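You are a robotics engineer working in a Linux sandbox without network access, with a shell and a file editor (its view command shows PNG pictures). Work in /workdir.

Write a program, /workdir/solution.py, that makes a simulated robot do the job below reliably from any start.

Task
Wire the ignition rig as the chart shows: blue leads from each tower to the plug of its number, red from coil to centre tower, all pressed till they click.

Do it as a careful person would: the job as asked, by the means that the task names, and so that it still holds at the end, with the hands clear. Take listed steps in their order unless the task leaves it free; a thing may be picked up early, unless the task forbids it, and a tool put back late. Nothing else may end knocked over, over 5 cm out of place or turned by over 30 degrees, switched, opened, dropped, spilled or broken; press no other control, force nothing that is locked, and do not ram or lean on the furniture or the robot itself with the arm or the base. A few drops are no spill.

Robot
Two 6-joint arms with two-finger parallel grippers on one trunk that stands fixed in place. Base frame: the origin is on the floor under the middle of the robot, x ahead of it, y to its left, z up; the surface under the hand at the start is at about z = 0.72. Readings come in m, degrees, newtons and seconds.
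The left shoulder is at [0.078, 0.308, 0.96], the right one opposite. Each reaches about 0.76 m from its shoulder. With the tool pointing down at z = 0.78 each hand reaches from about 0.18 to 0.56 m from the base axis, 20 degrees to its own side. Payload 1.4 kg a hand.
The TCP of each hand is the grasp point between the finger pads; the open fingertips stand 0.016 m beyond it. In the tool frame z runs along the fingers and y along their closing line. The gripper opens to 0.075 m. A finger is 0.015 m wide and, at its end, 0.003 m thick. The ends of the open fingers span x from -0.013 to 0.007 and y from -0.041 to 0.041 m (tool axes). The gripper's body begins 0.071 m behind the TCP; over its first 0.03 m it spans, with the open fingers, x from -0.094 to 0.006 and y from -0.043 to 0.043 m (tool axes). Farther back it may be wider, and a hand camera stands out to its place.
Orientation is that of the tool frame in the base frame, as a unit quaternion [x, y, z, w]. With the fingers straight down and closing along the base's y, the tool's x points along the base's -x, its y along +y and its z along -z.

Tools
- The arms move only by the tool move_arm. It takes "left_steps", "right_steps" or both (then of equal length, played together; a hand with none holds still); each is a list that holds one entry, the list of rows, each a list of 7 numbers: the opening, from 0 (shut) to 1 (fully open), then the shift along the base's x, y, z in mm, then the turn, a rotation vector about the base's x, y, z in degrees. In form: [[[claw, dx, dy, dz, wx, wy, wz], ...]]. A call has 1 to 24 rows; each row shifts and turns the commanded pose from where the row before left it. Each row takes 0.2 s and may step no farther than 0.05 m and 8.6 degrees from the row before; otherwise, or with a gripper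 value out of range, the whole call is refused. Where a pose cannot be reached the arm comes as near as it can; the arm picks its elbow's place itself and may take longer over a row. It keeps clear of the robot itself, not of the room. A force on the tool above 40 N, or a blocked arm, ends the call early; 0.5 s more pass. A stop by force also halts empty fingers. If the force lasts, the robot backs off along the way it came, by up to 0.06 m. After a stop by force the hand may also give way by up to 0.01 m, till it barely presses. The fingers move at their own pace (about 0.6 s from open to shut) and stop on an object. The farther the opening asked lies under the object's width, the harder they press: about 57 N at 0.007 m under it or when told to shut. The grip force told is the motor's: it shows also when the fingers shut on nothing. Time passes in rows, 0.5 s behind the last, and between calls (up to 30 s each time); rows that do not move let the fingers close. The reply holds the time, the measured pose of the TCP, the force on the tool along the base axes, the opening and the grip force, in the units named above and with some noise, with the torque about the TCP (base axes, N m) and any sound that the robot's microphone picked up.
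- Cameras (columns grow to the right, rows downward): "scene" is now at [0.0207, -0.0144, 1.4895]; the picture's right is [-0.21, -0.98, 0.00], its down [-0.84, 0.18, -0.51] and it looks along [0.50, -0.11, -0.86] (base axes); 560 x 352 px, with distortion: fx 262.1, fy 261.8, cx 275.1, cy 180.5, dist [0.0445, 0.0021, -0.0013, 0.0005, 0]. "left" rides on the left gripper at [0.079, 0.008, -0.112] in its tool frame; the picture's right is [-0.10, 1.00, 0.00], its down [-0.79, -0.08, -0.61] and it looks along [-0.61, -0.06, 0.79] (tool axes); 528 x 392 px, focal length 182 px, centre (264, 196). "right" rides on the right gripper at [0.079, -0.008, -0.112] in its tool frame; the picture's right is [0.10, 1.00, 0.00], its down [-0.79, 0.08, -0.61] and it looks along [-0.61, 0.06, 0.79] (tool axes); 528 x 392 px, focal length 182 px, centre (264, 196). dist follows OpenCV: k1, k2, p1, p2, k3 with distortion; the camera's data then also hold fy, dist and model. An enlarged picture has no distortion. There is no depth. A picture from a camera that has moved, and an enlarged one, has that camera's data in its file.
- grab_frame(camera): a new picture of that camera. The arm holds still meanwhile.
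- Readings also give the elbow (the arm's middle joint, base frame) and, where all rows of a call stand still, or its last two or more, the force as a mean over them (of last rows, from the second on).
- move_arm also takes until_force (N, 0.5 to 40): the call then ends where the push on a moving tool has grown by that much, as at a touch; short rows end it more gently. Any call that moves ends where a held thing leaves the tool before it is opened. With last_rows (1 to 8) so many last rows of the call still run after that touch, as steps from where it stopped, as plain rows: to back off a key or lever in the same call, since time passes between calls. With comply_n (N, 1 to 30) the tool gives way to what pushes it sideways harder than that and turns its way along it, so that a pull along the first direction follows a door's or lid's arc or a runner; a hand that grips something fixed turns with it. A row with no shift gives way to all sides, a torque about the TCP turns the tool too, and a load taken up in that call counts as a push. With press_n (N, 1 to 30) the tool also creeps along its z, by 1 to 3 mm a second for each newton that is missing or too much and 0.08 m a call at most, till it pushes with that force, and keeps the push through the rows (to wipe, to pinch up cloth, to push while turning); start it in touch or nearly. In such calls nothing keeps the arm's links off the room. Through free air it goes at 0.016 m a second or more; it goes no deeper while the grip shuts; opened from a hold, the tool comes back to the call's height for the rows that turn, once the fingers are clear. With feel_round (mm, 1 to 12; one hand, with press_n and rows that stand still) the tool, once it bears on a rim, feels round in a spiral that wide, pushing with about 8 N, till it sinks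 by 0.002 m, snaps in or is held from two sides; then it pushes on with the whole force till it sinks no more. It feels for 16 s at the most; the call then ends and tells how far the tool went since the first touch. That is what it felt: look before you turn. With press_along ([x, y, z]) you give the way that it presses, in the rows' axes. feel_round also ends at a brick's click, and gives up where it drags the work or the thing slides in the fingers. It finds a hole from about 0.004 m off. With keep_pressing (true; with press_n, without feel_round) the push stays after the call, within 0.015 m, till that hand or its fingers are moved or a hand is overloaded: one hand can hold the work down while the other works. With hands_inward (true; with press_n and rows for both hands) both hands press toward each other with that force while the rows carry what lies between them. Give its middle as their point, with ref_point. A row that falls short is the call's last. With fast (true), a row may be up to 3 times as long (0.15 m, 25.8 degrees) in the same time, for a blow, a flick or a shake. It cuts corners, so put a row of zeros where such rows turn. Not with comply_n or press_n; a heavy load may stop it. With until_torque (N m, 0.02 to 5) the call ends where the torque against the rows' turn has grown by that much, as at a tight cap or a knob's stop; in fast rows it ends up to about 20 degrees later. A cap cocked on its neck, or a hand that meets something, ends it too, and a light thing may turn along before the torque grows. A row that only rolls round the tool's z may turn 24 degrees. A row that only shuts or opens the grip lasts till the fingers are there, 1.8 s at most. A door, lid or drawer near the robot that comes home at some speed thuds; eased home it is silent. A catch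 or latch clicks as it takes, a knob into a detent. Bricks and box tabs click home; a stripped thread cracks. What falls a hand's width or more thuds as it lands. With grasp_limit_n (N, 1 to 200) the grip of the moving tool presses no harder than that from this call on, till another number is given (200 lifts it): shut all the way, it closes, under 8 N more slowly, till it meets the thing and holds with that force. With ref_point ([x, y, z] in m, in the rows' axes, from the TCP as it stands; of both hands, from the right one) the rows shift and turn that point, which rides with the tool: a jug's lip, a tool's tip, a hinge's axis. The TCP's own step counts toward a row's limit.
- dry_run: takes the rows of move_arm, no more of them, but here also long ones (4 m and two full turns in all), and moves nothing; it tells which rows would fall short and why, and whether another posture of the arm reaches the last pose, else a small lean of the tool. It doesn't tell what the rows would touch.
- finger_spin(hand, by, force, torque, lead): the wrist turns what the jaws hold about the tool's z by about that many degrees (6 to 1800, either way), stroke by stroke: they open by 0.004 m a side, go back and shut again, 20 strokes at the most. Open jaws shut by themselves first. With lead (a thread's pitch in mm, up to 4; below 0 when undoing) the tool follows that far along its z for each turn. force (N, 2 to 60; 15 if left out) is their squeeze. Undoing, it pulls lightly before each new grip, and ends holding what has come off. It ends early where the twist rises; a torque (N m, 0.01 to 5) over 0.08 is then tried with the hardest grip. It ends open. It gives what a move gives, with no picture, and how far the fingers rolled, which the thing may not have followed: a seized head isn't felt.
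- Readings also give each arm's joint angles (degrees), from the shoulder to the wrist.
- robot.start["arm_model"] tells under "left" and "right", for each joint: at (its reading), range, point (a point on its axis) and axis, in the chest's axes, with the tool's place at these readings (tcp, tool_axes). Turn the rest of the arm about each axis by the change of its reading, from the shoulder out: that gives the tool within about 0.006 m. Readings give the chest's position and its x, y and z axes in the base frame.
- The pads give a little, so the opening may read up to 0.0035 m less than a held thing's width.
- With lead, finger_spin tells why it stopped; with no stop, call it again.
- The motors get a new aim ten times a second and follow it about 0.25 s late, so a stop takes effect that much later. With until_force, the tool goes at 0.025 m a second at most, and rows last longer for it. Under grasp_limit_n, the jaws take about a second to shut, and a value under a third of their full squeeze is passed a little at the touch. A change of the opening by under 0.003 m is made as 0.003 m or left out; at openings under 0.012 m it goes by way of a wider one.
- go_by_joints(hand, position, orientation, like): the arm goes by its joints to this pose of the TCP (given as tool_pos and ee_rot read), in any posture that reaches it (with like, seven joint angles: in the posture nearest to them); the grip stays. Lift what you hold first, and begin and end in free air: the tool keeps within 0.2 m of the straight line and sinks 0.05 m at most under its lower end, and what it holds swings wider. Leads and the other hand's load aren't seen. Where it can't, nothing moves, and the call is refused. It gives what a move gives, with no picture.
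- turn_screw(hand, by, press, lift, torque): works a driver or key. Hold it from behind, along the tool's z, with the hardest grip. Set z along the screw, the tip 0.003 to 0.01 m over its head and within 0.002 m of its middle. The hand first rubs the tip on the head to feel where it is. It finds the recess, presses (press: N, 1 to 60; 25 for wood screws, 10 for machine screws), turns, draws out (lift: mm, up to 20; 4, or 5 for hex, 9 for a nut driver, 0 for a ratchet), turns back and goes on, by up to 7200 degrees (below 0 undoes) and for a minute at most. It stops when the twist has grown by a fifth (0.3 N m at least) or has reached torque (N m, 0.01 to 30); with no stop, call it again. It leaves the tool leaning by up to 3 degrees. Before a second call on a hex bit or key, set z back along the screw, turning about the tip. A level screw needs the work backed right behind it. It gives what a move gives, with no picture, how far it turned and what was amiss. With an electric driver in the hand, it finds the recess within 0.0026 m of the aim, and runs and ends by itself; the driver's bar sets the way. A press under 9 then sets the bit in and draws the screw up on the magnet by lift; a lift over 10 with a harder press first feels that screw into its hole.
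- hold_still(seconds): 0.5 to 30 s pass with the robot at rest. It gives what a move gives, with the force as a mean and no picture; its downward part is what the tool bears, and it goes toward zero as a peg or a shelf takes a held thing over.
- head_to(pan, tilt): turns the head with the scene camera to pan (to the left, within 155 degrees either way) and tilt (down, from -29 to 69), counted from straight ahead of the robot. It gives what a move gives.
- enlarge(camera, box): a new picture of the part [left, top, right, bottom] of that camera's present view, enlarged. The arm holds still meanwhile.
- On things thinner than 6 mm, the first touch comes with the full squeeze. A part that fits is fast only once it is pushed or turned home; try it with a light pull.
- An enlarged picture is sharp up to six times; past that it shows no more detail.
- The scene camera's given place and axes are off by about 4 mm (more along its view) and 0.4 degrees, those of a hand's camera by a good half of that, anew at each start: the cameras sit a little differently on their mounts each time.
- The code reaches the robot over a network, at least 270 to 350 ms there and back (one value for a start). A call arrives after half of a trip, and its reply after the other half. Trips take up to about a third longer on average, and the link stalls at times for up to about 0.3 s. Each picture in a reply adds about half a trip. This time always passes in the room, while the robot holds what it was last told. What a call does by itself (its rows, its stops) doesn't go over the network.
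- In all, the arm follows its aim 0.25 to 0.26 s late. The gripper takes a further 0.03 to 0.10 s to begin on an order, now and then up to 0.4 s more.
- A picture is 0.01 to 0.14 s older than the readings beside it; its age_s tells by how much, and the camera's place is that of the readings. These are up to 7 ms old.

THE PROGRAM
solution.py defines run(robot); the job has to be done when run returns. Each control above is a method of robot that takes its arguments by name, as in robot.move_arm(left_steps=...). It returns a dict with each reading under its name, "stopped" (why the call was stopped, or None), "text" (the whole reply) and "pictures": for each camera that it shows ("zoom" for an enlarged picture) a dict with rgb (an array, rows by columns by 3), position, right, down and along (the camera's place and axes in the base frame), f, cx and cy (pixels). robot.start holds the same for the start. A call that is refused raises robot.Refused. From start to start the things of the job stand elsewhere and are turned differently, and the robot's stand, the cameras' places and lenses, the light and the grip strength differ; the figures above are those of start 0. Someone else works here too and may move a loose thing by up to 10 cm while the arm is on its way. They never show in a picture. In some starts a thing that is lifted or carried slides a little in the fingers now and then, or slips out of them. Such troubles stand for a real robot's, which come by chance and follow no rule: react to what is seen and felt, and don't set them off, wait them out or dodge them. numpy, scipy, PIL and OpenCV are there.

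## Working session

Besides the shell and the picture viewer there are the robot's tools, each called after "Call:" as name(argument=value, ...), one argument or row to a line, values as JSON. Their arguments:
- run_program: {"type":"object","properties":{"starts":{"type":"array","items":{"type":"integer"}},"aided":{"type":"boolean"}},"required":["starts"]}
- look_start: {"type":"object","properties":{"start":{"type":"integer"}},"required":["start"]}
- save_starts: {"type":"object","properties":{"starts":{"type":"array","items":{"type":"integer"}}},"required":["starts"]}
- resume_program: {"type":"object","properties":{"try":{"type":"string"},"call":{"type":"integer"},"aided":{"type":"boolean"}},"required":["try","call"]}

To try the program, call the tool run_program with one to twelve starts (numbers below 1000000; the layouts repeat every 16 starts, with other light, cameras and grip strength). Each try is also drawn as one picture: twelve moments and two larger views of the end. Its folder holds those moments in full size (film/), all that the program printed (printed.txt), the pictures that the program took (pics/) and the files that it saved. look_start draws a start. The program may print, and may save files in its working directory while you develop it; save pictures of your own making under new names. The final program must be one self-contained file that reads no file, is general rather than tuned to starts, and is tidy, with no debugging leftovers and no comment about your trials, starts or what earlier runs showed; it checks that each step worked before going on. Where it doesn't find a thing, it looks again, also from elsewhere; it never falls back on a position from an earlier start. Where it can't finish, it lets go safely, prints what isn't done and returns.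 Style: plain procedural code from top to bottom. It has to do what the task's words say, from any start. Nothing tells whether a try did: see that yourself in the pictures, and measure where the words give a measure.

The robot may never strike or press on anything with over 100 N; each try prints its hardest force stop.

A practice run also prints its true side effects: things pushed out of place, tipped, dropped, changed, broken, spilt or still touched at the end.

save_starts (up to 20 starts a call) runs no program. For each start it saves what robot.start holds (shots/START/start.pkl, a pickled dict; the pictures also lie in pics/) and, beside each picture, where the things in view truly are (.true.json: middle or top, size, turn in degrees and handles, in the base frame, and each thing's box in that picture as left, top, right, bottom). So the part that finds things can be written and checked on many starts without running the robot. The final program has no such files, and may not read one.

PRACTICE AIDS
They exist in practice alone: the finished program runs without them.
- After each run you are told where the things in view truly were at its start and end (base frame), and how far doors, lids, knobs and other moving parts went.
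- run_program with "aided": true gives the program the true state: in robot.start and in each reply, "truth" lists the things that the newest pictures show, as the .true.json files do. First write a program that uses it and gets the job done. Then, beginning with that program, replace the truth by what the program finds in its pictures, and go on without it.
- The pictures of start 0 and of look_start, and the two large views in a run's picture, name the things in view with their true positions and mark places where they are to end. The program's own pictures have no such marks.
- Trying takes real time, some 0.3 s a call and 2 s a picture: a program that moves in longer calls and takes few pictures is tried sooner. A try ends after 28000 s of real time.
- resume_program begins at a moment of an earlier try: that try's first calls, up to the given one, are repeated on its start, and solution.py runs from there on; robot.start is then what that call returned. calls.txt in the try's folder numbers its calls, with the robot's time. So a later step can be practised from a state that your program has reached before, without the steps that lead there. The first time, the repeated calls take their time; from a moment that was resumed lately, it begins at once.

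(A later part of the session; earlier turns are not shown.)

```bash
cd /workdir && cat src/p9_swing.py src/p9_wire.py
```

```text
# ---------------------------------------------------------------- changing an awkward grip
# The free hand pinches the boot's pin and turns the boot about its tail between the other hand's opened fingers.

PINCH_OPENING = 0.026
PINCHES = np.array([pose(turn(2, around) @ turn(1, -np.pi / 2 - along) @ turn(2, flip), [0, 0, 0.0235]) @ pose(np.eye(3), [0.002, 0, -0.01])
                    for around in np.radians(np.arange(-75, 76, 25)) for along in np.radians([-15, 10, 35, 60]) for flip in (0, np.pi)])


def turning_grip(hand, new, fraction):
    """The grip some way from the present one to a new one, a little deeper and farther from the barrel."""
    old = S.held[hand][:3, :3].T
    R = rotation(np.asarray(fraction)[..., None] * rotvec(new[..., :3, :3] @ old.T)) @ old
    return pose(R, GRIP_POINT - [0.0035, 0, 0]) @ pose(np.eye(3), 0.002 * UP) @ inverse(PAD)


def posture_costs(hand, T):
    """Joint angles for the tool's poses, and what it costs that they are near their ends."""
    q = joints_for(hand, T)
    room = np.minimum(joint_room(hand, q), np.nan_to_num(q[..., 2]) - 0.35)
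    return np.nan_to_num(q), 30 * np.maximum(0.25 - room, 0) ** 2 + 99 * (room < 0.07)


def meeting_costs(hand, T, pinching, cable):
    """How near the arms come to their end stops, each other, the bench and a cable, and how they hide the boot between them."""
    poses, q, cost, gaps = {hand: T, OTHER[hand]: pinching}, {}, 0, []
    for arm in SIDE:
        q[arm], awkward = posture_costs(arm, poses[arm])
        body = body_balls(arm, q[arm])
        gaps += [room_gaps(arm, q[arm], PINCH_OPENING).min(1) - 0.01, strand_gap(arm, q[arm], PINCH_OPENING), sight_gap(*cable, *body)]
        sight = sight_gap((poses[OTHER[arm]] @ mount(OTHER[arm]))[:, :3, 3], T[:, :3, 3], *body)
        cost = cost + awkward + 100 * np.clip(0.015 - sight, 0, 0.02)
    gap = np.min(gaps + [arms_gap("left", q["left"], PINCH_OPENING, q["right"], PINCH_OPENING, 0.009)], 0)
    return cost + 200 * np.maximum(0.018 - gap, 0) + 99 * (gap < 0.006)


def turning_places(hand, anchor):
    """Random poses of a hand that leave the cable of its boot nearly straight, the two ends of that cable, and the costs."""
    count = 20000
    if anchor is None:
        near, cost = holding_places(hand, count, 0.0, [0.05, 0.07, 0.02])
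        far, cost = near - 0.2 * UP, cost + 10 * off_table(near) + 12 * np.maximum(1.22 - near[:, 2], 0)
    else:
        far, span = np.tile(carry(anchor, TAIL_END - [0.03, 0, 0]), (count, 1)), S.random.uniform(0.14, 0.195, (count, 1))
        near = far + span * unit(UP + S.random.normal(0, 0.6, (count, 3)))
        cost = 20 * (0.195 - span[:, 0]) + 30 * np.maximum(0.93 - near[:, 2], 0)
    axis = unit(unit(near - far) + S.random.normal(0, 0.7, (count, 3)))
    B = frame(np.cross(axis, S.random.normal(size=(count, 3))), axis, near) @ pose(np.eye(3), [0.03, 0, 0] - TAIL_END)
    T = B @ inverse(S.held[hand])
    q, awkward = posture_costs(hand, T)
    cost = cost + awkward + 1.5 * (1 - dot(axis, unit(near - far))) + 0.2 * norm(q - joints(hand))
    index = np.argsort(cost + S.random.uniform(0, 1.5, count))[:1500]
    return T[index], np.array([near[index], far[index]]), cost[index]


def choose_turn(hand, anchor, grip_cost):
    """The cheapest way to change a grip: its cost, where the hand holds the boot, the pinch and the new grip."""
    helper, pinches = OTHER[hand], S.held[hand] @ PINCHES
    T, cable, cost = turning_places(hand, anchor)
    cost = cost[:, None] + 0.5 * posture_costs(helper, backed(T[:, None] @ pinches, STAND_OFF))[1]
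    t, p = cheapest(cost + posture_costs(helper, T[:, None] @ pinches)[1], 3000, 4.0)
    cost, start = cost[t, p], meeting_costs(hand, T[t], T[t] @ pinches[p], cable[:, t])
    k, = cheapest(cost + start, 400, 2.0)
    T, cable, p, cost = T[t[k]], cable[:, t[k]], p[k], cost[k]
    start = np.maximum(start[k], meeting_costs(hand, T, backed(T @ pinches[p], STAND_OFF), cable))
    grip_cost = grip_cost + 0.3 * norm(rotvec(GRIPS[:, :3, :3] @ S.held[hand][:3, :3]))
    awkward = posture_costs(helper, T[:, None] @ inverse(GRIPS) @ PINCHES[p, None])[1]
    k, g = cheapest((cost + start)[:, None] + grip_cost + awkward, 1200, 4.0)
    on_the_way = [meeting_costs(hand, T[k], T[k] @ inverse(turning_grip(hand, GRIPS[g], fraction)) @ PINCHES[p[k]], cable[:, k])
                  for fraction in (0.25, 0.5, 0.75, 1.0)]
    cost = cost[k] + grip_cost[g] + np.max([start[k]] + on_the_way, 0)
    i = cost.argmin()
    return SimpleNamespace(cost=cost[i], pose=T[k[i]], pinch=PINCHES[p[k[i]]], index=g[i], cable=cable[:, k[i]])


def shut_on_tail(hand, colour, B, grip):
    """Shut the fingers that stand round a boot's tail, shifting along it while they get barrel or cable. Gives the boot's pose."""
    for _ in range(3):
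        set_grip(hand, PINCH_OPENING)
        found = follow_boot(hand, colour, B, 0.004)
        B = B if found is None else found
        say('   tail', found is not None, ((B @ grip - tool(hand))[:3, 3] * 1000).round(1))
        glide({hand: B @ grip}, 0.04)
        settle(hand, B @ grip)
        set_grip(hand, 0.0)
        say('closed', opening(hand))
        if holds_boot(hand):
            break
        grip = shifted(grip, [-0.003, 0, 0]) if opening(hand) > 0.01 else backed(shifted(grip, [0.002, 0, 0]), -0.002)
    return B


def regrip(hand, plan, anchor):
    """Change a hand's grip on its boot with the help of the free hand; anchor is the lead's other boot if that is plugged."""
    helper, turning = OTHER[hand], choose_turn(hand, anchor, grip_costs(plan, hand, 2 * REGRIP_COST))
    say('regrip', hand, anchor is not None, 'cost %.1f' % turning.cost, np.degrees(rotvec(S.held[hand][:3, :3].T)).round(), np.degrees([LEANS[turning.index], TILTS[turning.index]]).round(), turning.pinch[:3, 2].round(1))
    needs = hanging(hand) if anchor is None else carrying(plan)
    if turning.cost > 50 or not travel({hand: joints_for(hand, turning.pose)}, 0.12, needs) or strained():
        return
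    S.claw[helper], B = PINCH_OPENING, tool(hand) @ S.held[hand]
    if not travel({helper: joints_for(helper, backed(B @ turning.pinch, STAND_OFF))}, 0.15,
                  lambda q: [sight_gap(*turning.cable, *arm_balls(helper, q[helper], PINCH_OPENING)) - 0.06]):
        return
    B = close_in(helper, plan.colour, B, turning.pinch, 0.004)
    if B is not None and 0.003 < opening(helper) < 0.018:
        pinch, grips = inverse(B) @ tool(helper), turning_grip(hand, GRIPS[turning.index], np.r_[0, eased(22)])
        path = as_read(helper, joints_for(helper, B @ inverse(S.held.pop(hand)) @ inverse(grips) @ pinch))
        set_grip(hand, PINCH_OPENING)
        stopped = play({helper: path[np.cumsum(np.isnan(path).any((1, 2))) == 0]}) if not np.isnan(path[0]).any() else "out of reach"
        say('   turned', stopped, opening(helper), F(helper).round())
        B = tool(helper) @ inverse(pinch)
        B = shut_on_tail(hand, plan.colour, B, GRIPS[norm(rotvec(inverse(B @ GRIPS)[:, :3, :3] @ tool(hand)[:3, :3])).argmin()])
        if not holds_boot(hand):
            let_go(hand, TAKE_OPENING, STAND_OFF)
            rest(hand)
            put_down(helper, anchor)
            return
        S.held[hand] = inverse(tool(hand)) @ B
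    let_go(helper, PINCH_OPENING, STAND_OFF)
    travel({helper: S.rest[helper]}, extra=lambda q: [sight_gap(*turning.cable, *arm_balls(helper, q[helper], PINCH_OPENING)) - 0.06])
    measure_grip(hand, plan.colour, 0.003)
    say('regripped', np.degrees(rotvec(S.held[hand][:3, :3].T)).round(), opening(hand))


def put_down(hand, anchor):
    """Let go of a lead that is plugged at its other end, or else lay it on the table."""
    if anchor is None:
        lay_down(hand)
    else:
        let_go(hand, TAKE_OPENING, STAND_OFF)
        rest(hand)


# ---------------------------------------------------------------- the job

JOBS = [(("tower %d" % n, "plug %d" % n), "blue") for n in (1, 2, 5, 6, 3, 4)] + [(("coil", "centre tower"), "red")]
TRIES = 30
PATCH = np.array([0.2, 0.15])


def colour_at(name):
    return "red" if name in ("coil", "centre tower") else "blue"


def loose_cable(view, colour):
    """The places on the bench where a scene picture shows cable of a colour that is not plugged."""
    seen = at_height(view, loose_pixels(view, colour, S.strands), TABLE_Z + 0.01)
    return seen[bench_distance(seen) > -0.04]


def patch_to_search(plan, searched):
    """The middle of the patch with the most loose cable, above all where the next lead will lie, and the least searched."""
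    rest(*SIDE)
    view = look("scene", carry(rig_pose(), [[x, y, TABLE_Z] for x in (-0.2, 0.35) for y in (-0.4, 0.45)]), 0.0)
    seen = {colour: loose_cable(view, colour) for colour in ("blue", "red")}
    S.loose = np.vstack(list(seen.values()))
    if len(S.in_the_way) and not searched:
        return np.r_[S.in_the_way[:, :2].mean(0), TABLE_Z + 0.005]
    places = to_rig(seen[plan.colour])[:, :2]
    weight = 1 + 8 * on_rig(seen[plan.colour]) * (not searched) + (places[:, 1] * SOCKETS[plan.names[1]][1] > 0)
    centres = np.array([(x, y) for x in np.arange(-0.04, 0.2, 0.03) for y in np.arange(-0.26, 0.29, 0.03)])
    amount = np.exp(-(((places - centres[:, None]) / (0.8 * PATCH)) ** 4).sum(-1)) @ weight + 30 * np.abs(centres[:, 1])
    for place in searched:
        amount = amount * (1 - 0.5 * np.exp(-(norm(centres - to_rig(place)[:2]) / 0.15) ** 2))
    return carry(rig_pose(), np.r_[centres[amount.argmax()], TABLE_Z + 0.005])


def fetch(plan):
    """Pick a loose lead up by its cable, moving aside what lies on it. Gives the hand that holds it, or None."""
    searched = []
    for _ in range(8):
        searched.append(patch_to_search(plan, searched))
        pick = pick_from(searched[-1], PATCH, plan.colour)
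        say('pick', to_rig(searched[-1]), pick and (pick.hand, pick.colour))
        if pick:
            S.in_the_way = np.zeros((0, 3))
        if pick and pick.colour == plan.colour:
            weigh_loops(plan)
            return pick.hand
        if pick:
            S.moved_aside += 1
            searched.pop()
            if hoist(pick.hand):
                lay_down(pick.hand)
            else:
                let_go(pick.hand, TAKE_OPENING)
    return None


def inspect():
    """Look the rig over: strike off the sockets that are seen to be empty, and trace the plugged cables."""
    hand = max(SIDE, key=lambda hand: SIDE[hand] * rig_pose()[1, 3])
    rest(OTHER[hand])
    views = survey(hand, carry(rig_pose(), [0.02, 0.0, 0.79]), [0.2, 0.2])
    ridges = {colour: [ridge(view, colour) for view in views] for colour in ("blue", "red")}
    lines = [np.zeros((0, 3))]
    for name, B in list(S.plugged.items()):
        if max(find_hole(view, socket_place(name), 0.004)[1] for view in views) > 0.38:
            say('EMPTY', name)
            del S.plugged[name]
            S.pops = max(S.pops - 1, 0)
            continue
        options = seated(name, tail_heading(B) + np.radians(np.arange(-45, 46, 5)))
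        stubs = carry(options, TAIL_END - np.outer([0.002, 0.005, 0.008], [1, 0, 0]))
        B = S.plugged[name] = options[cable_score(views, ridges[colour_at(name)], stubs).mean(1).argmax()]
        lines.append(trace_from_boot(views, ridges[colour_at(name)], B))
    S.strands = np.vstack(lines)
    keep('rig', views)
    say('inspect', [6 * len(l) - 6 for l in lines[1:]])


def press_loose():
    """After a pop that nothing explains, press the plugged boots again till the loose one has clicked."""
    for name, B in list(S.plugged.items())[::-1]:
        if S.pops > 0:
            hand = min(SIDE, key=lambda hand: pressing_pose(hand, name, B)[0])
            rest(OTHER[hand])
            clicked = press_home(hand, name, colour_at(name), B)
            if clicked is None:
                del S.plugged[name]
            S.pops -= clicked is not False
    S.pops = 0


def raise_lead(hand):
    """Lift the lead that a hand holds and hold it up. Gives False where it is caught on something."""
    if not hoist(hand):
        return False
    present(hand, -S.held[hand][:3, 0] if hand in S.held else np.zeros(3))
    return True


def mend_grip(hand, plan, anchor):
    """Change a grip with which a boot cannot be seated; where that has not helped, put the lead down."""
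    plan.regrips = (plan.regrips + 1) % 4
    plan.failed = {name: 0.6 * cost for name, cost in plan.failed.items()}
    if plan.regrips == 0:
        put_down(hand, anchor)
    elif anchor is None and tool(hand)[2, 3] < 1.15 and not raise_lead(hand):
        let_go(hand, TAKE_OPENING)
    else:
        regrip(hand, plan, anchor)


def wire(names, colour):
    """Put in one lead, starting afresh from whatever state a mishap leaves. Gives whether it is in."""
    plan, S.missed = make_plan(names, colour), []
    for _ in range(TRIES):
        for hand in [hand for hand in S.held if not holds_boot(hand)]:
            say('lost', hand, opening(hand))
            let_go(hand, TAKE_OPENING)
        home = [name for name in names if name in S.plugged]
        checkpoint(names=names)
        if len(home) == 2:
            return True
        if len(S.held) == 1 and best_seating(plan).anew:
            mend_grip(next(iter(S.held)), plan, S.plugged[home[0]] if home else None)
        elif len(home) + len(S.held) == 2:
            seat_boot(plan)
        elif home:
            unplug(home[0], colour)
        else:
            holder = next(iter(S.held), None) or fetch(plan)
            if holder is None:
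                break
            trouble = "lost" if tool(holder)[2, 3] < 1.15 and not raise_lead(holder) else take_boot(holder, plan)
            say('take', trouble)
            if trouble == "lost":
                let_go(holder, TAKE_OPENING)
            elif trouble:
                lay_down(holder)
    return False


def set_up(robot):
    begin(robot)
    rest(*SIDE)
    if not find_rig():
        return False
    find_chart()
    choose_rests()
    calibrated = []
    for hand in SIDE:
        calibrated.append(calibrate_arm(hand) or calibrate_arm(hand))
        rest(hand)
    say('set up', calibrated, S.calibration[:4], np.round(S.chart, 3))
    return all(calibrated)


def open_jobs():
    return [(names, colour) for names, colour in JOBS if not all(name in S.plugged for name in names)]


def free_hands():
    """Put down whatever the hands hold."""
    holders = list(S.held) or [hand for hand in SIDE if holds_cable(hand)]
    for hand in holders[1:]:
        let_go(hand, TAKE_OPENING)
    for hand in holders[:1]:
        if len(S.plugged) % 2:
            let_go(hand, TAKE_OPENING)
        else:
            lay_down(hand)


def wire_all():
    for _ in range(3):
        for names, colour in open_jobs():
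            say('JOB', names)
            if not wire(names, colour):
                say('JOB FAILED')
                free_hands()
            inspect()
            press_loose()


def run(robot):
    try:
        if set_up(robot):
            wire_all()
        else:
            print("The rig could not be found and measured.")
    except robot.Refused as refusal:
        print("The robot refused a call:", refusal)
        free_hands()
    rest(*SIDE)
    for names, colour in open_jobs():
        print("Not done: the %s lead from %s to %s." % (colour, *names))
```

```bash
cd /workdir && cat src/p8_air.py
```

```text
# ---------------------------------------------------------------- taking the boots of a hanging lead

TAKE_OPENING = 0.04
STAND_OFF = 0.07
HANG = CABLE_LENGTH + 0.02


def hang_line(holder, q):
    """Top and bottom of the space in which a lead may hang from a hand."""
    top = forward(holder, q)[..., :3, 3]
    return top, top - HANG * UP


def hanging(holder):
    """The gaps that a lead hanging from a hand needs on a way."""
    def gaps(q):
        top, bottom = hang_line(holder, q[holder])
        return (np.minimum(bench_distance(bottom), trunk_distance(bottom)) - 0.04,
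                sight_gap(top - 0.03 * UP, bottom, *body_balls(holder, q[holder])) - 0.075,
                sight_gap(top, bottom, *arm_balls(OTHER[holder], q[OTHER[holder]], FULL_OPENING)) - 0.09)
    return gaps


def well_inside(points):
    """The nearest places that are far enough from the table's edges and the chart for a lead to fall there."""
    return carry(rig_pose(), np.clip(to_rig(points), [-0.03, -0.18, 0], [0.11, 0.28, 9]))


def off_table(points):
    return norm(points - well_inside(points))


def draw_to(hand, goal, speed, **options):
    """Bring a hand that holds a lead to about a place, as straight as the arm allows."""
    now = joints(hand)
    q = now + S.random.normal(0, 0.4, (300, 6)) * [0, 0, 0, 1, 0.5, 0.5] - (goal - tool(hand)[:3, 3])[2] * np.array([0, 1.2, 0.3, 0, 0, 0])
    q = reach_for(hand, q, goal + S.random.normal(0, 0.025, (300, 3)))
    cost = (10 * norm(forward(hand, q)[:, :3, 3] - goal) + 0.3 * norm(q - now)
            + 20 * np.maximum(0.15 - np.minimum(joint_room(hand, q), q[:, 2] - 0.35), 0)
            + 50 * np.maximum(0.04 - room_gaps(hand, q, 0.0).min(-1), 0))
    return travel({hand: q[cost.argmin()]}, speed, lambda q: (), **options)


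def hoist(hand):
    """Draw a held lead up until it hangs free. Gives False, and puts it back, where it is caught on something."""
    rest(OTHER[hand])
    mishaps, start = S.pops + S.stops, tool(hand)[:3, 3]
    care = {"until_force": min(20 + 6 * len(S.missed), 39)} if S.plugged or on_rig(start) else {}
    draw_to(hand, well_inside(np.r_[start[:2], 1.1]), 0.07, **care)
    if S.pops + S.stops == mishaps:
        return True
    S.missed.append(start)
    retrace()
    return False


def holding_cost(hand, T, q):
    """How poor a place and posture are for holding a lead up."""
    return 10 * off_table(T[:, :3, 3]) + 15 * np.maximum(0.2 - np.minimum(joint_room(hand, q), np.nan_to_num(q[:, 2]) - 0.35), 0)


def holding_places(hand, count, y, spread):
    """Random places between the arms at which to hold a lead up, some of them high, and what their height costs."""
    higher = 0.22 * S.random.random(count) ** 2.5
    places = [0.43, y, 1.24 if hand in S.held else 1.19] + S.random.normal(size=(count, 3)) * spread + np.outer(higher, UP)
    return places, 3 * higher


def holding_poses(hand, count):
    """Random poses in which a hand holds a lead up between the arms and leaves room for the other hand."""
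    s = SIDE[hand]
    yaw, pitch = s * S.random.uniform(-1.7, 0.2, count), S.random.uniform(-0.2, 1.0, count)
    R = turn(2, yaw) @ turn(1, np.pi / 2 + pitch) @ turn(2, S.random.uniform(-2.0, 2.0, count))
    places, cost = holding_places(hand, count, 0.03 * s, [0.05, 0.06, 0.02])
    T = pose(R, places)
    q = joints_for(hand, T)
    cost = cost + holding_cost(hand, T, q) + 12 * np.maximum((1.27 if hand in S.held else 1.2) - T[:, 2, 3], 0)
    if hand in S.held:  # a cable that leaves the tail upward may fall across the gripper
        cost = cost + 4 * np.maximum(-(T @ S.held[hand])[:, 2, 0] - 0.2, 0) + 2 * np.maximum(0.25 - pitch, 0)
    else:
        cost = cost + 3 * np.maximum(np.abs(R[:, 2, 0]) - 0.15, 0) + 0.5 * np.abs(yaw + 1.1 * s) + np.abs(pitch - 0.35)
    return T[cost < 3], q[cost < 3], cost[cost < 3]


def present(hand, lower_side=None):
    """Hold a lead up, with the given direction of the tool pointing down as far as it can, or else in any new way."""
    T, q, cost = holding_poses(hand, 6000)
    if lower_side is None:
        cost = cost + 1.5 * np.cos(norm(rotvec(T[:, :3, :3] @ tool(hand)[:3, :3].T))) + 0.5 * S.random.normal(size=6) @ q.T
    else:
        cost = cost + 2 * T[:, 2, :3] @ lower_side + 0.5 * np.abs(q[:, 4] - np.pi / 2)
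    return len(q) and travel({hand: q[cost.argmin()]}, 0.12, hanging(hand))


def views_of_lead(holder, middle):
    """Pictures of a hanging lead from the free hand's camera, at places far apart, and from the scene camera."""
    hand = OTHER[holder]
    S.claw[hand] = FULL_OPENING
    ends = middle + 0.13 * np.vstack([np.eye(3), -np.eye(3)])
    options = viewing_poses(hand, middle, 0.34, 0.44, (-0.3, 0.5), 14000)
    options = options[sight_gap(middle + 0.05 * UP, middle - 0.15 * UP, *arm_balls(hand, options, FULL_OPENING)) > 0.15]
    eyes = (forward(hand, options) @ mount(hand))[:, :3, 3]
    hidden = sight_gap(eyes, middle, *arm_balls(holder, joints(holder), 0.01)) < 0.03
    sides = unit(eyes - middle)
    visited, views = [unit(camera_now("scene")[:3, 3] - middle)], []
    for _ in range(6):
        if len(views) == 3 or not len(options):
            break
        novelty = np.min([norm(sides - side) for side in visited], 0).clip(max=0.8)
        k = (novelty - 0.1 * norm(options - joints(hand)) - 0.4 * hidden).argmax()
        visited.append(sides[k])
        if travel({hand: options[k]}, extra=hanging(holder)):
            views.append(look(hand, ends, 0.04))
    return views[::-1] + [look("scene", ends, 0.04)]


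def own_length(views, colour, line, known):
    """How much of a line at least two pictures show as cable, apart from points that are known already."""
    seen = sum((sample(colours(view)[colour], project(view, line)) > 0.3)
               & (norm(project(view, line)[:, None] - project(view, known)).min(1) > 0.008 * view.scale) for view in views)
    return STEP * np.sum(seen >= 2)


def scan_lead(holder, colour, drop):
    """Look at the hanging lead, whose ends are about that far down.

    Gives its free boots, points all over it, and whether other leads hang on it.
    """
    top = tool(holder)[:3, 3]
    held = tool(holder) @ S.held[holder] if holder in S.held else None
    views = views_of_lead(holder, (top if held is None else carry(held, [-0.07, 0, 0])) - drop * UP)
    keep('air', views, holder, colour)
    if len(views) < 3:
        return [], top[None], False

    def around(points):
        near = (norm(points[..., :2] - top[:2]) < 0.22) & (points[..., 2] < top[2] + 0.12) & (points[..., 2] > 0.87)
        near[near] = bench_distance(points[near]) > 0.025
        return near

    def free(points):
        return around(points) & (True if held is None else norm(points - carry(held, PIN_MIDDLE)) > 0.025)

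    boots = [boot for boot in find_boots(views, colour, free) if held is None or norm(boot.pose[:3, 3] - held[:3, 3]) > 0.035]
    lines = [line[around(line)] for line in [boot.line for boot in boots] + trace_cables(views, colour, around)]
    lengths = [own_length(views, colour, line, np.vstack([top] + lines[:k])) for k, line in enumerate(lines)]
    lines = [line for k, line in enumerate(lines) if k < len(boots) or lengths[k] > 0.4 * STEP * len(line)]
    other_colour = "red" if colour == "blue" else "blue"
    tangled = (len(boots) > (2 if held is None else 1) or sum(sorted(lengths)[-2:]) > 1.5 * CABLE_LENGTH
               or any(len(boot.line) > 16 for boot in find_boots(views, other_colour, free)))
    if held is not None:
        tangled |= any(norm(boot.line - carry(held, TAIL_END)).min() + norm(np.diff(boot.line[::5], axis=0)).sum() > CABLE_LENGTH + 0.08
                       for boot in boots)
    say('scan', [(round(b.share, 2), 6 * len(b.line) - 6) for b in boots], [int(1000 * l) for l in lengths if l], 'tangled' * int(tangled))
    pins = [carry(boot.pose, np.outer([-0.3, 0.3, 1], PIN_TIP)) for boot in boots]
    return [boot.pose for boot in boots], np.vstack([top] + lines + pins), tangled


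def lead_gap(hand, q, points):
    """Gap between an arm with its fingers ready and points of a lead, for each of several cases."""
    centres, radii = arm_balls(hand, q, TAKE_OPENING)
    square = dot(centres, centres)[:, :, None] + dot(points, points)[:, None] - 2 * centres @ np.swapaxes(points, 1, 2)
    return (np.sqrt(np.maximum(square, 0)) - radii[:, None]).min((1, 2))


def hanging_twist(B):
    """The heading at which a cable would end up that leaves a boot's tail and bends straight down."""
    tail = -B[..., :3, 0]
    axis = np.cross(tail, -UP)
    pin = (rotation(unit(axis) * np.arccos(-tail[..., 2:].clip(-1, 1))) @ B[..., :3, 2:3])[..., 0]
    return np.arctan2(pin[..., 1], pin[..., 0])


def holder_moves(holder):
    """Ways to move the holding hand: joint angles, how the lead would move, the cost, and whether that is a guess."""
    T, count = tool(holder), 4000
    yaws = S.random.uniform(-2.2, 2.2, count)
    places, cost = holding_places(holder, count, 0.0, [0.06, 0.09, 0.03])
    level = pose(turn(2, yaws) @ T[:3, :3], places)
    q = joints_for(holder, level)
    cost = cost + holding_cost(holder, level, q) + 0.1 * np.abs(yaws)
    usable = np.flatnonzero(cost < 3)[:550]
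    tilted, tilted_q, tilted_cost = (part[:400] for part in holding_poses(holder, count))
    moves = tilted @ inverse(T)
    if holder in S.held:
        twist = hanging_twist(tilted @ S.held[holder]) - hanging_twist(T @ S.held[holder])
        root = carry(S.held[holder], [-0.07, 0, 0])
        moves = pose(turn(2, twist), carry(tilted, root)) @ pose(np.eye(3), -carry(T, root))
    return (np.vstack([q[usable], tilted_q]), np.vstack([level[usable] @ inverse(T), moves]),
            np.r_[cost[usable], 0.5 * tilted_cost + 1.6 + 1.5 * (1 - moves[:, 2, 2])],
            np.arange(len(usable) + len(moves)) >= len(usable))


def snag_costs(takes, points):
    """For each pose of the tool, how much of a lead lies where the fingers pass as they come in and shut."""
    x, y, z = np.moveaxis(carry(inverse(takes), points), -1, 0)
    within = np.minimum(0.021 - z, np.minimum(0.011 - x, x + 0.012 + 0.65 * (0.016 - z)))
    aside = 7 * np.clip((np.abs(y) - 0.005) / 0.008, 0, 1)
    threaded = 12 * np.clip(-(z + 0.004) / 0.008, 0, 1) * np.clip((x + 0.022) / 0.02, 0, 1)
    return (np.clip(within / 0.006, 0, 1) * np.maximum(aside, threaded) * (np.abs(y) < TAKE_OPENING / 2 + 0.015)).max(1)


def cheapest(cost, count, jitter):
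    """Indices of so many of the low costs, picked a little at random."""
    return np.unravel_index(np.argsort(cost + S.random.uniform(0, jitter, cost.shape), None)[:count], cost.shape)


def choose_take(holder, boots, points, grip_cost, guess_cost):
    """The cheapest way for the free hand to get one of the boots, with a move of the holding hand."""
    hand = OTHER[holder]
    q, moves, move_cost, guessed = holder_moves(holder)
    move_cost, best = move_cost + guess_cost * guessed, SimpleNamespace(cost=np.inf, guessed=False)
    for B in boots:
        takes = moves[:, None] @ B @ GRIPS
        near, far = joints_for(hand, takes), joints_for(hand, backed(takes, STAND_OFF))
        room = np.minimum(np.minimum(joint_room(hand, near), joint_room(hand, far) + 0.08), np.nan_to_num(near[..., 2]) - 0.4)
        behind = -carry(inverse(B @ GRIPS), points.mean(0))[:, 2]
        cost = (move_cost[:, None] + grip_cost + snag_costs(B @ GRIPS, points)
                + 30 * np.maximum(0.3 - room, 0) ** 2 + 99 * (room < 0.1)
                + 25 * np.maximum((0.97 if holder in S.held else 1.11) - takes[..., 2, 3], 0) + 10 * off_table(takes[..., :3, 3])
                + 20 * np.maximum(behind - 0.02, 0) * (holder not in S.held))
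        m, g = cheapest(cost, 1200, 3.0)
        cost, others = cost[m, g], carry(moves[m], points[norm(points - carry(B, GRIP_POINT)) > 0.035])
        for postures in np.nan_to_num([near[m, g], far[m, g]]):
            gap = np.minimum(arms_gap(hand, postures, TAKE_OPENING, q[m], 0.01), room_gaps(hand, postures, TAKE_OPENING).min(1))
            cost = cost + 60 * np.maximum(0.04 - gap, 0) + 99 * (gap < 0.018) + 100 * np.maximum(0.018 - lead_gap(hand, postures, others), 0)
        k = cost.argmin()
        if cost[k] < best.cost:
            best = SimpleNamespace(cost=cost[k], boot=B, index=g[k], guessed=guessed[m[k]],
                                   goals={holder: q[m[k]], hand: far[m[k], g[k]]})
    return best


def refit_boot(views, colour, start, spread, trust):
    """Fit a boot from a start and, if little of its outline is found, from starts rolled about its pin and its tail."""
    found, shares, _ = fit_boot(views, colour, start, spread, trust)
    if shares[0] < 0.7:
        for twist in ([0, 0, 0.6], [0, 0, -0.6], [0.35, 0, 0], [-0.35, 0, 0]):
            other, other_shares, _ = fit_boot(views, colour, found @ pose(rotation(twist), np.zeros(3)), spread, trust)
            if other_shares.sum() > shares.sum() + 0.08:
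                found, shares = other, other_shares
    return found, shares


def follow_boot(hand, colour, B, doubt):
    """Look at a hanging boot that should be near the pose B until it is found at rest. Gives its pose or None."""
    still = False
    for _ in range(5):
        views = boot_views(hand, B, 0.012 + 2 * doubt)
        spread = np.r_[[doubt] * 3, [0.06 + 10 * doubt] * 3]
        tries = S.random.normal(size=(4000, 6)) * spread
        start = likely_boots(views, colour, B @ pose(rotation(tries[:, 3:]), tries[:, :3]), 1)[0] if doubt > 0.004 else B
        found, shares = refit_boot(views, colour, start, np.minimum(spread, [0.003] * 3 + [0.15] * 3), 1.5 * spread)
        keep('hand', views, found); d = inverse(B) @ found
        say('   follow', shares.round(2), (d[:3, 3] * 1000).round(1), np.degrees(rotvec(d[:3, :3])).round())
        if shares.max() > 0.4 and shares[0] > 0.2:
            moved = norm(carry(found, GRIP_POINT) - carry(B, GRIP_POINT))
            if moved < 0.002 or (still and moved < 0.004):
                return found
            B, doubt, still = found, np.clip(moved / 2, 0.003, 0.008), True
        else:
            doubt = min(1.5 * doubt, 0.015)
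    return None


def holds_boot(hand):
    return 0.0072 < opening(hand) < 0.0135


def measure_grip(hand, colour, doubt):
    """Find anew how the boot sits in the fingers. Gives whether the pictures showed it there."""
    views = boot_views(hand, tool(hand) @ S.held[hand], 0.012)
    spread = np.array([doubt, doubt, doubt, 0.2, 0.12, 0.08])
    found, shares, _ = fit_boot(views, colour, tool(hand) @ S.held[hand], spread, spread, GRIP_POINT)
    keep('hand', views, found); d = inverse(tool(hand) @ S.held[hand]) @ found
    say('   grip', hand, shares.round(2), ((carry(d, GRIP_POINT) - GRIP_POINT) * 1000).round(1), np.degrees(rotvec(d[:3, :3])).round())
    if shares[0] > 0.35:
        S.held[hand] = inverse(tool(hand)) @ found
    return shares[0] > 0.35


def let_go(hand, width, distance=0.05):
    """Open the fingers and draw them back."""
    S.held.pop(hand, None)
    set_grip(hand, width)
    T = tool(hand)
    for way in (backed(T, distance), shifted(backed(T, distance / 2), distance / 2 * UP), backed(T, distance / 2)):
        if joint_room(hand, joints_for(hand, way)) > 0:
            return not glide({hand: way}, 0.08)
    return False


def close_in(hand, colour, B, grip, doubt):
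    """Bring the fingers round a boot in the air, looking again on the way, and shut them. Gives the boot's pose or None."""
    for distance in (0.03, 0.0):
        B = follow_boot(hand, colour, B, doubt)
        if B is None or glide({hand: backed(B @ grip, distance)}, 0.06):
            return None
        settle(hand, backed(B @ grip, distance), tolerance=0.002 if distance else 0.001)
        doubt = 0.003
    set_grip(hand, 0.0)
    say('closed', opening(hand))
    return B


def confirm_grip(hand, colour, B, doubt):
    """Note a boot as held. Gives whether the opening and the pictures bear that out."""
    S.held[hand] = inverse(tool(hand)) @ B
    return holds_boot(hand) and measure_grip(hand, colour, doubt)


def hand_over(giver):
    """Bring the cable down in front of the hand that has its boot, so that it cannot fall across that hand, and let go of it."""
    taker, now, count = OTHER[giver], joints(giver), 1000
    T = tool(taker)
    span = max(norm(tool(giver)[:3, 3] - T[:3, 3]), 0.07)
    places = T[:3, 3] + min(span, 0.1) * unit(T[:3, 2] + S.random.normal(0, 0.6, (count, 3)))
    q = reach_for(giver, now + S.random.normal(0, 0.3, (count, 6)) * [0, 0, 0, 1, 1, 1], places)
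    top, bottom = hang_line(giver, q)
    gap = np.minimum(arms_gap(giver, q, TAKE_OPENING, joints(taker), 0.01), room_gaps(giver, q, TAKE_OPENING).min(1))
    cost = (25 * np.maximum(0.14 - sight_gap(top, bottom, *body_balls(taker, joints(taker))), 0) + 15 * np.maximum(top[:, 2] - T[2, 3], 0)
            + 25 * np.maximum(0.08 - sight_gap(top - 0.03 * UP, bottom, *body_balls(giver, q)), 0) + 0.7 * norm(q - now) + 100 * norm(top - places)
            + 100 * np.maximum(0.035 - gap, 0) + 20 * np.maximum(0.12 - np.minimum(joint_room(giver, q), q[:, 2] - 0.35), 0) + 10 * off_table(top))
    before = tool(giver)[:3, 3]
    ok = travel({giver: q[cost.argmin()]}, 0.08, lambda q: [3 * (span + 0.003 - norm(forward(giver, q[giver])[:, :3, 3] - T[:3, 3]))], 0.01)
    say('hand over', ok, 'cost %.1f' % cost.min(), carry(inverse(T), before).round(2), carry(inverse(T), tool(giver)[:3, 3]).round(2), (tool(giver) - T)[2, 3].round(2))
    rest_of_lead = carry(inverse(T), tool(giver)[:3, 3] - 0.05 * UP)
    let_go(giver, TAKE_OPENING, STAND_OFF)
    travel({giver: S.rest[giver]}, extra=hanging(taker), most_lack=0.005)
    present(taker, unit(unit(rest_of_lead) - S.held[taker][:3, 0]))


def lies_in_the_way(names, held_lead):
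    """Whether a loose cable lies between two sockets, where a lead would trap it. Its places are noted."""
    course = np.linspace(*map(socket_place, names), 12) - 0.02 * UP
    view = look("scene", course, 0.09)
    pixels = np.vstack([loose_pixels(view, colour, np.vstack([S.strands, held_lead])) for colour in ("blue", "red")])
    apart = norm(pixels[:, None] - project(view, course)) / view.scale
    near = apart.min(1) < 0.04
    length = STEP * len(np.unique(np.floor(pixels[near] / view.scale / STEP), axis=0))
    keep('way', view, pixels, near); say('in the way', round(length, 3))
    S.in_the_way = course[apart.argmin(1)[near & (length > 0.09)]]
    return length > 0.09


def take_boot(holder, plan):
    """Get the free hand a boot of the lead that hangs from the holder. Gives what went wrong, or None."""
    hand = OTHER[holder]
    grip_cost, missed, drop = grip_costs(plan, hand), 0.0, 0.19 if holder in S.held else 0.08
    for attempt in range(8):
        if not (holds_boot(holder) if holder in S.held else holds_cable(holder)):
            return "lost"
        boots, points, tangled = scan_lead(holder, plan.colour, drop)
        drop = np.clip(0.72 * (points[0, 2] - points[:, 2].min()), 0.16 if holder in S.held else 0.07, 0.22)
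        if tangled:
            return "tangled"
        if plan.clearings < 2 and lies_in_the_way(plan.names, points):
            plan.clearings += 1
            return "in the way"
        take = choose_take(holder, boots, points, grip_cost + missed, 0.7 * attempt)
        say('take cost %.1f' % take.cost, *([take.guessed, np.degrees([LEANS[take.index], TILTS[take.index]]).round()] if take.cost < 99 else []))
        if take.cost > 4.5 + 1.5 * take.guessed + (0.9 + 0.4 * take.guessed) * attempt + 2 * plan.given_up:
            present(holder)
            continue
        if take.guessed:
            travel({holder: take.goals[holder]}, 0.12, hanging(holder))
            continue
        B, carried = inverse(tool(holder)) @ take.boot, carry(inverse(tool(holder)), points)
        S.claw[hand] = TAKE_OPENING
        if not travel(take.goals, 0.12, lambda q: [lead_gap(hand, q[hand], carry(forward(holder, q[holder]), carried)) - 0.04]):
            continue
        wait(1.5)
        B = close_in(hand, plan.colour, tool(holder) @ B, GRIPS[take.index], 0.008)
        if B is not None and confirm_grip(hand, plan.colour, B, 0.002):
            say('plan cost %.1f' % heading_costs(plan).min())
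            if holder not in S.held:
                hand_over(holder)
            return None
        missed = missed + 1.2 * np.exp(-((LEANS - LEANS[take.index]) / 0.35) ** 2)
        let_go(hand, TAKE_OPENING, STAND_OFF)
        retrace()
    plan.given_up += 1
    return "no grip"


def lay_down(hand):
    """Lay the hanging lead out on the table beside the rig, where the fewest cables are, and let go of it."""
    rest(OTHER[hand])
    count = 8000
    way, right = rig_pose()[:3, 0], S.random.random(count) < 0.3
    y = np.where(right, S.random.uniform(-0.215, -0.2, count), S.random.uniform(0.22, 0.3, count))
    middle = carry(rig_pose(), np.c_[S.random.normal(0.05, 0.015, count), y, 0 * y + TABLE_Z + 0.045])
    T = frame(S.random.normal(0, 0.45, (count, 3)) - UP, S.random.normal(size=(count, 3)), middle - 0.08 * way)
    high = shifted(T, 0.29 * UP + 0.17 * way)
    q, above = joints_for(hand, T), joints_for(hand, high)
    room = np.minimum(np.minimum(joint_room(hand, q), joint_room(hand, above)), np.nan_to_num(q[:, 2]) - 0.35)
    index = np.flatnonzero(room > 0.05)[:600]
    if len(index):
        q, above = q[index], above[index]
        gap = np.minimum(room_gaps(hand, q, TAKE_OPENING).min(1), strand_gap(hand, q, TAKE_OPENING))
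        apart = to_rig(np.vstack([S.loose, S.strands]))[:, :2] - to_rig(middle[index])[:, None, :2]
        crowd = np.exp(-dot(apart / [0.15, 0.05], apart / [0.15, 0.05])).sum(1)
        cost = 0.3 * norm(above - joints(hand)) + 100 * np.maximum(0.025 - gap, 0) + 2 * crowd / (crowd.max() + 10) + 4 * right[index]
        for k in np.argsort(cost)[:20:5]:
            say('lay down', to_rig(middle[index[k]]).round(2), crowd[k].round(), crowd.max().round())
            draw_to(hand, np.r_[high[index[k], :2, 3], tool(hand)[2, 3]], 0.1)
            if travel({hand: above[k]}, 0.1, lambda q: ()) and travel({hand: q[k]}, 0.07, lambda q: ()):
                break
    let_go(hand, TAKE_OPENING, STAND_OFF)
    rest(hand)
```

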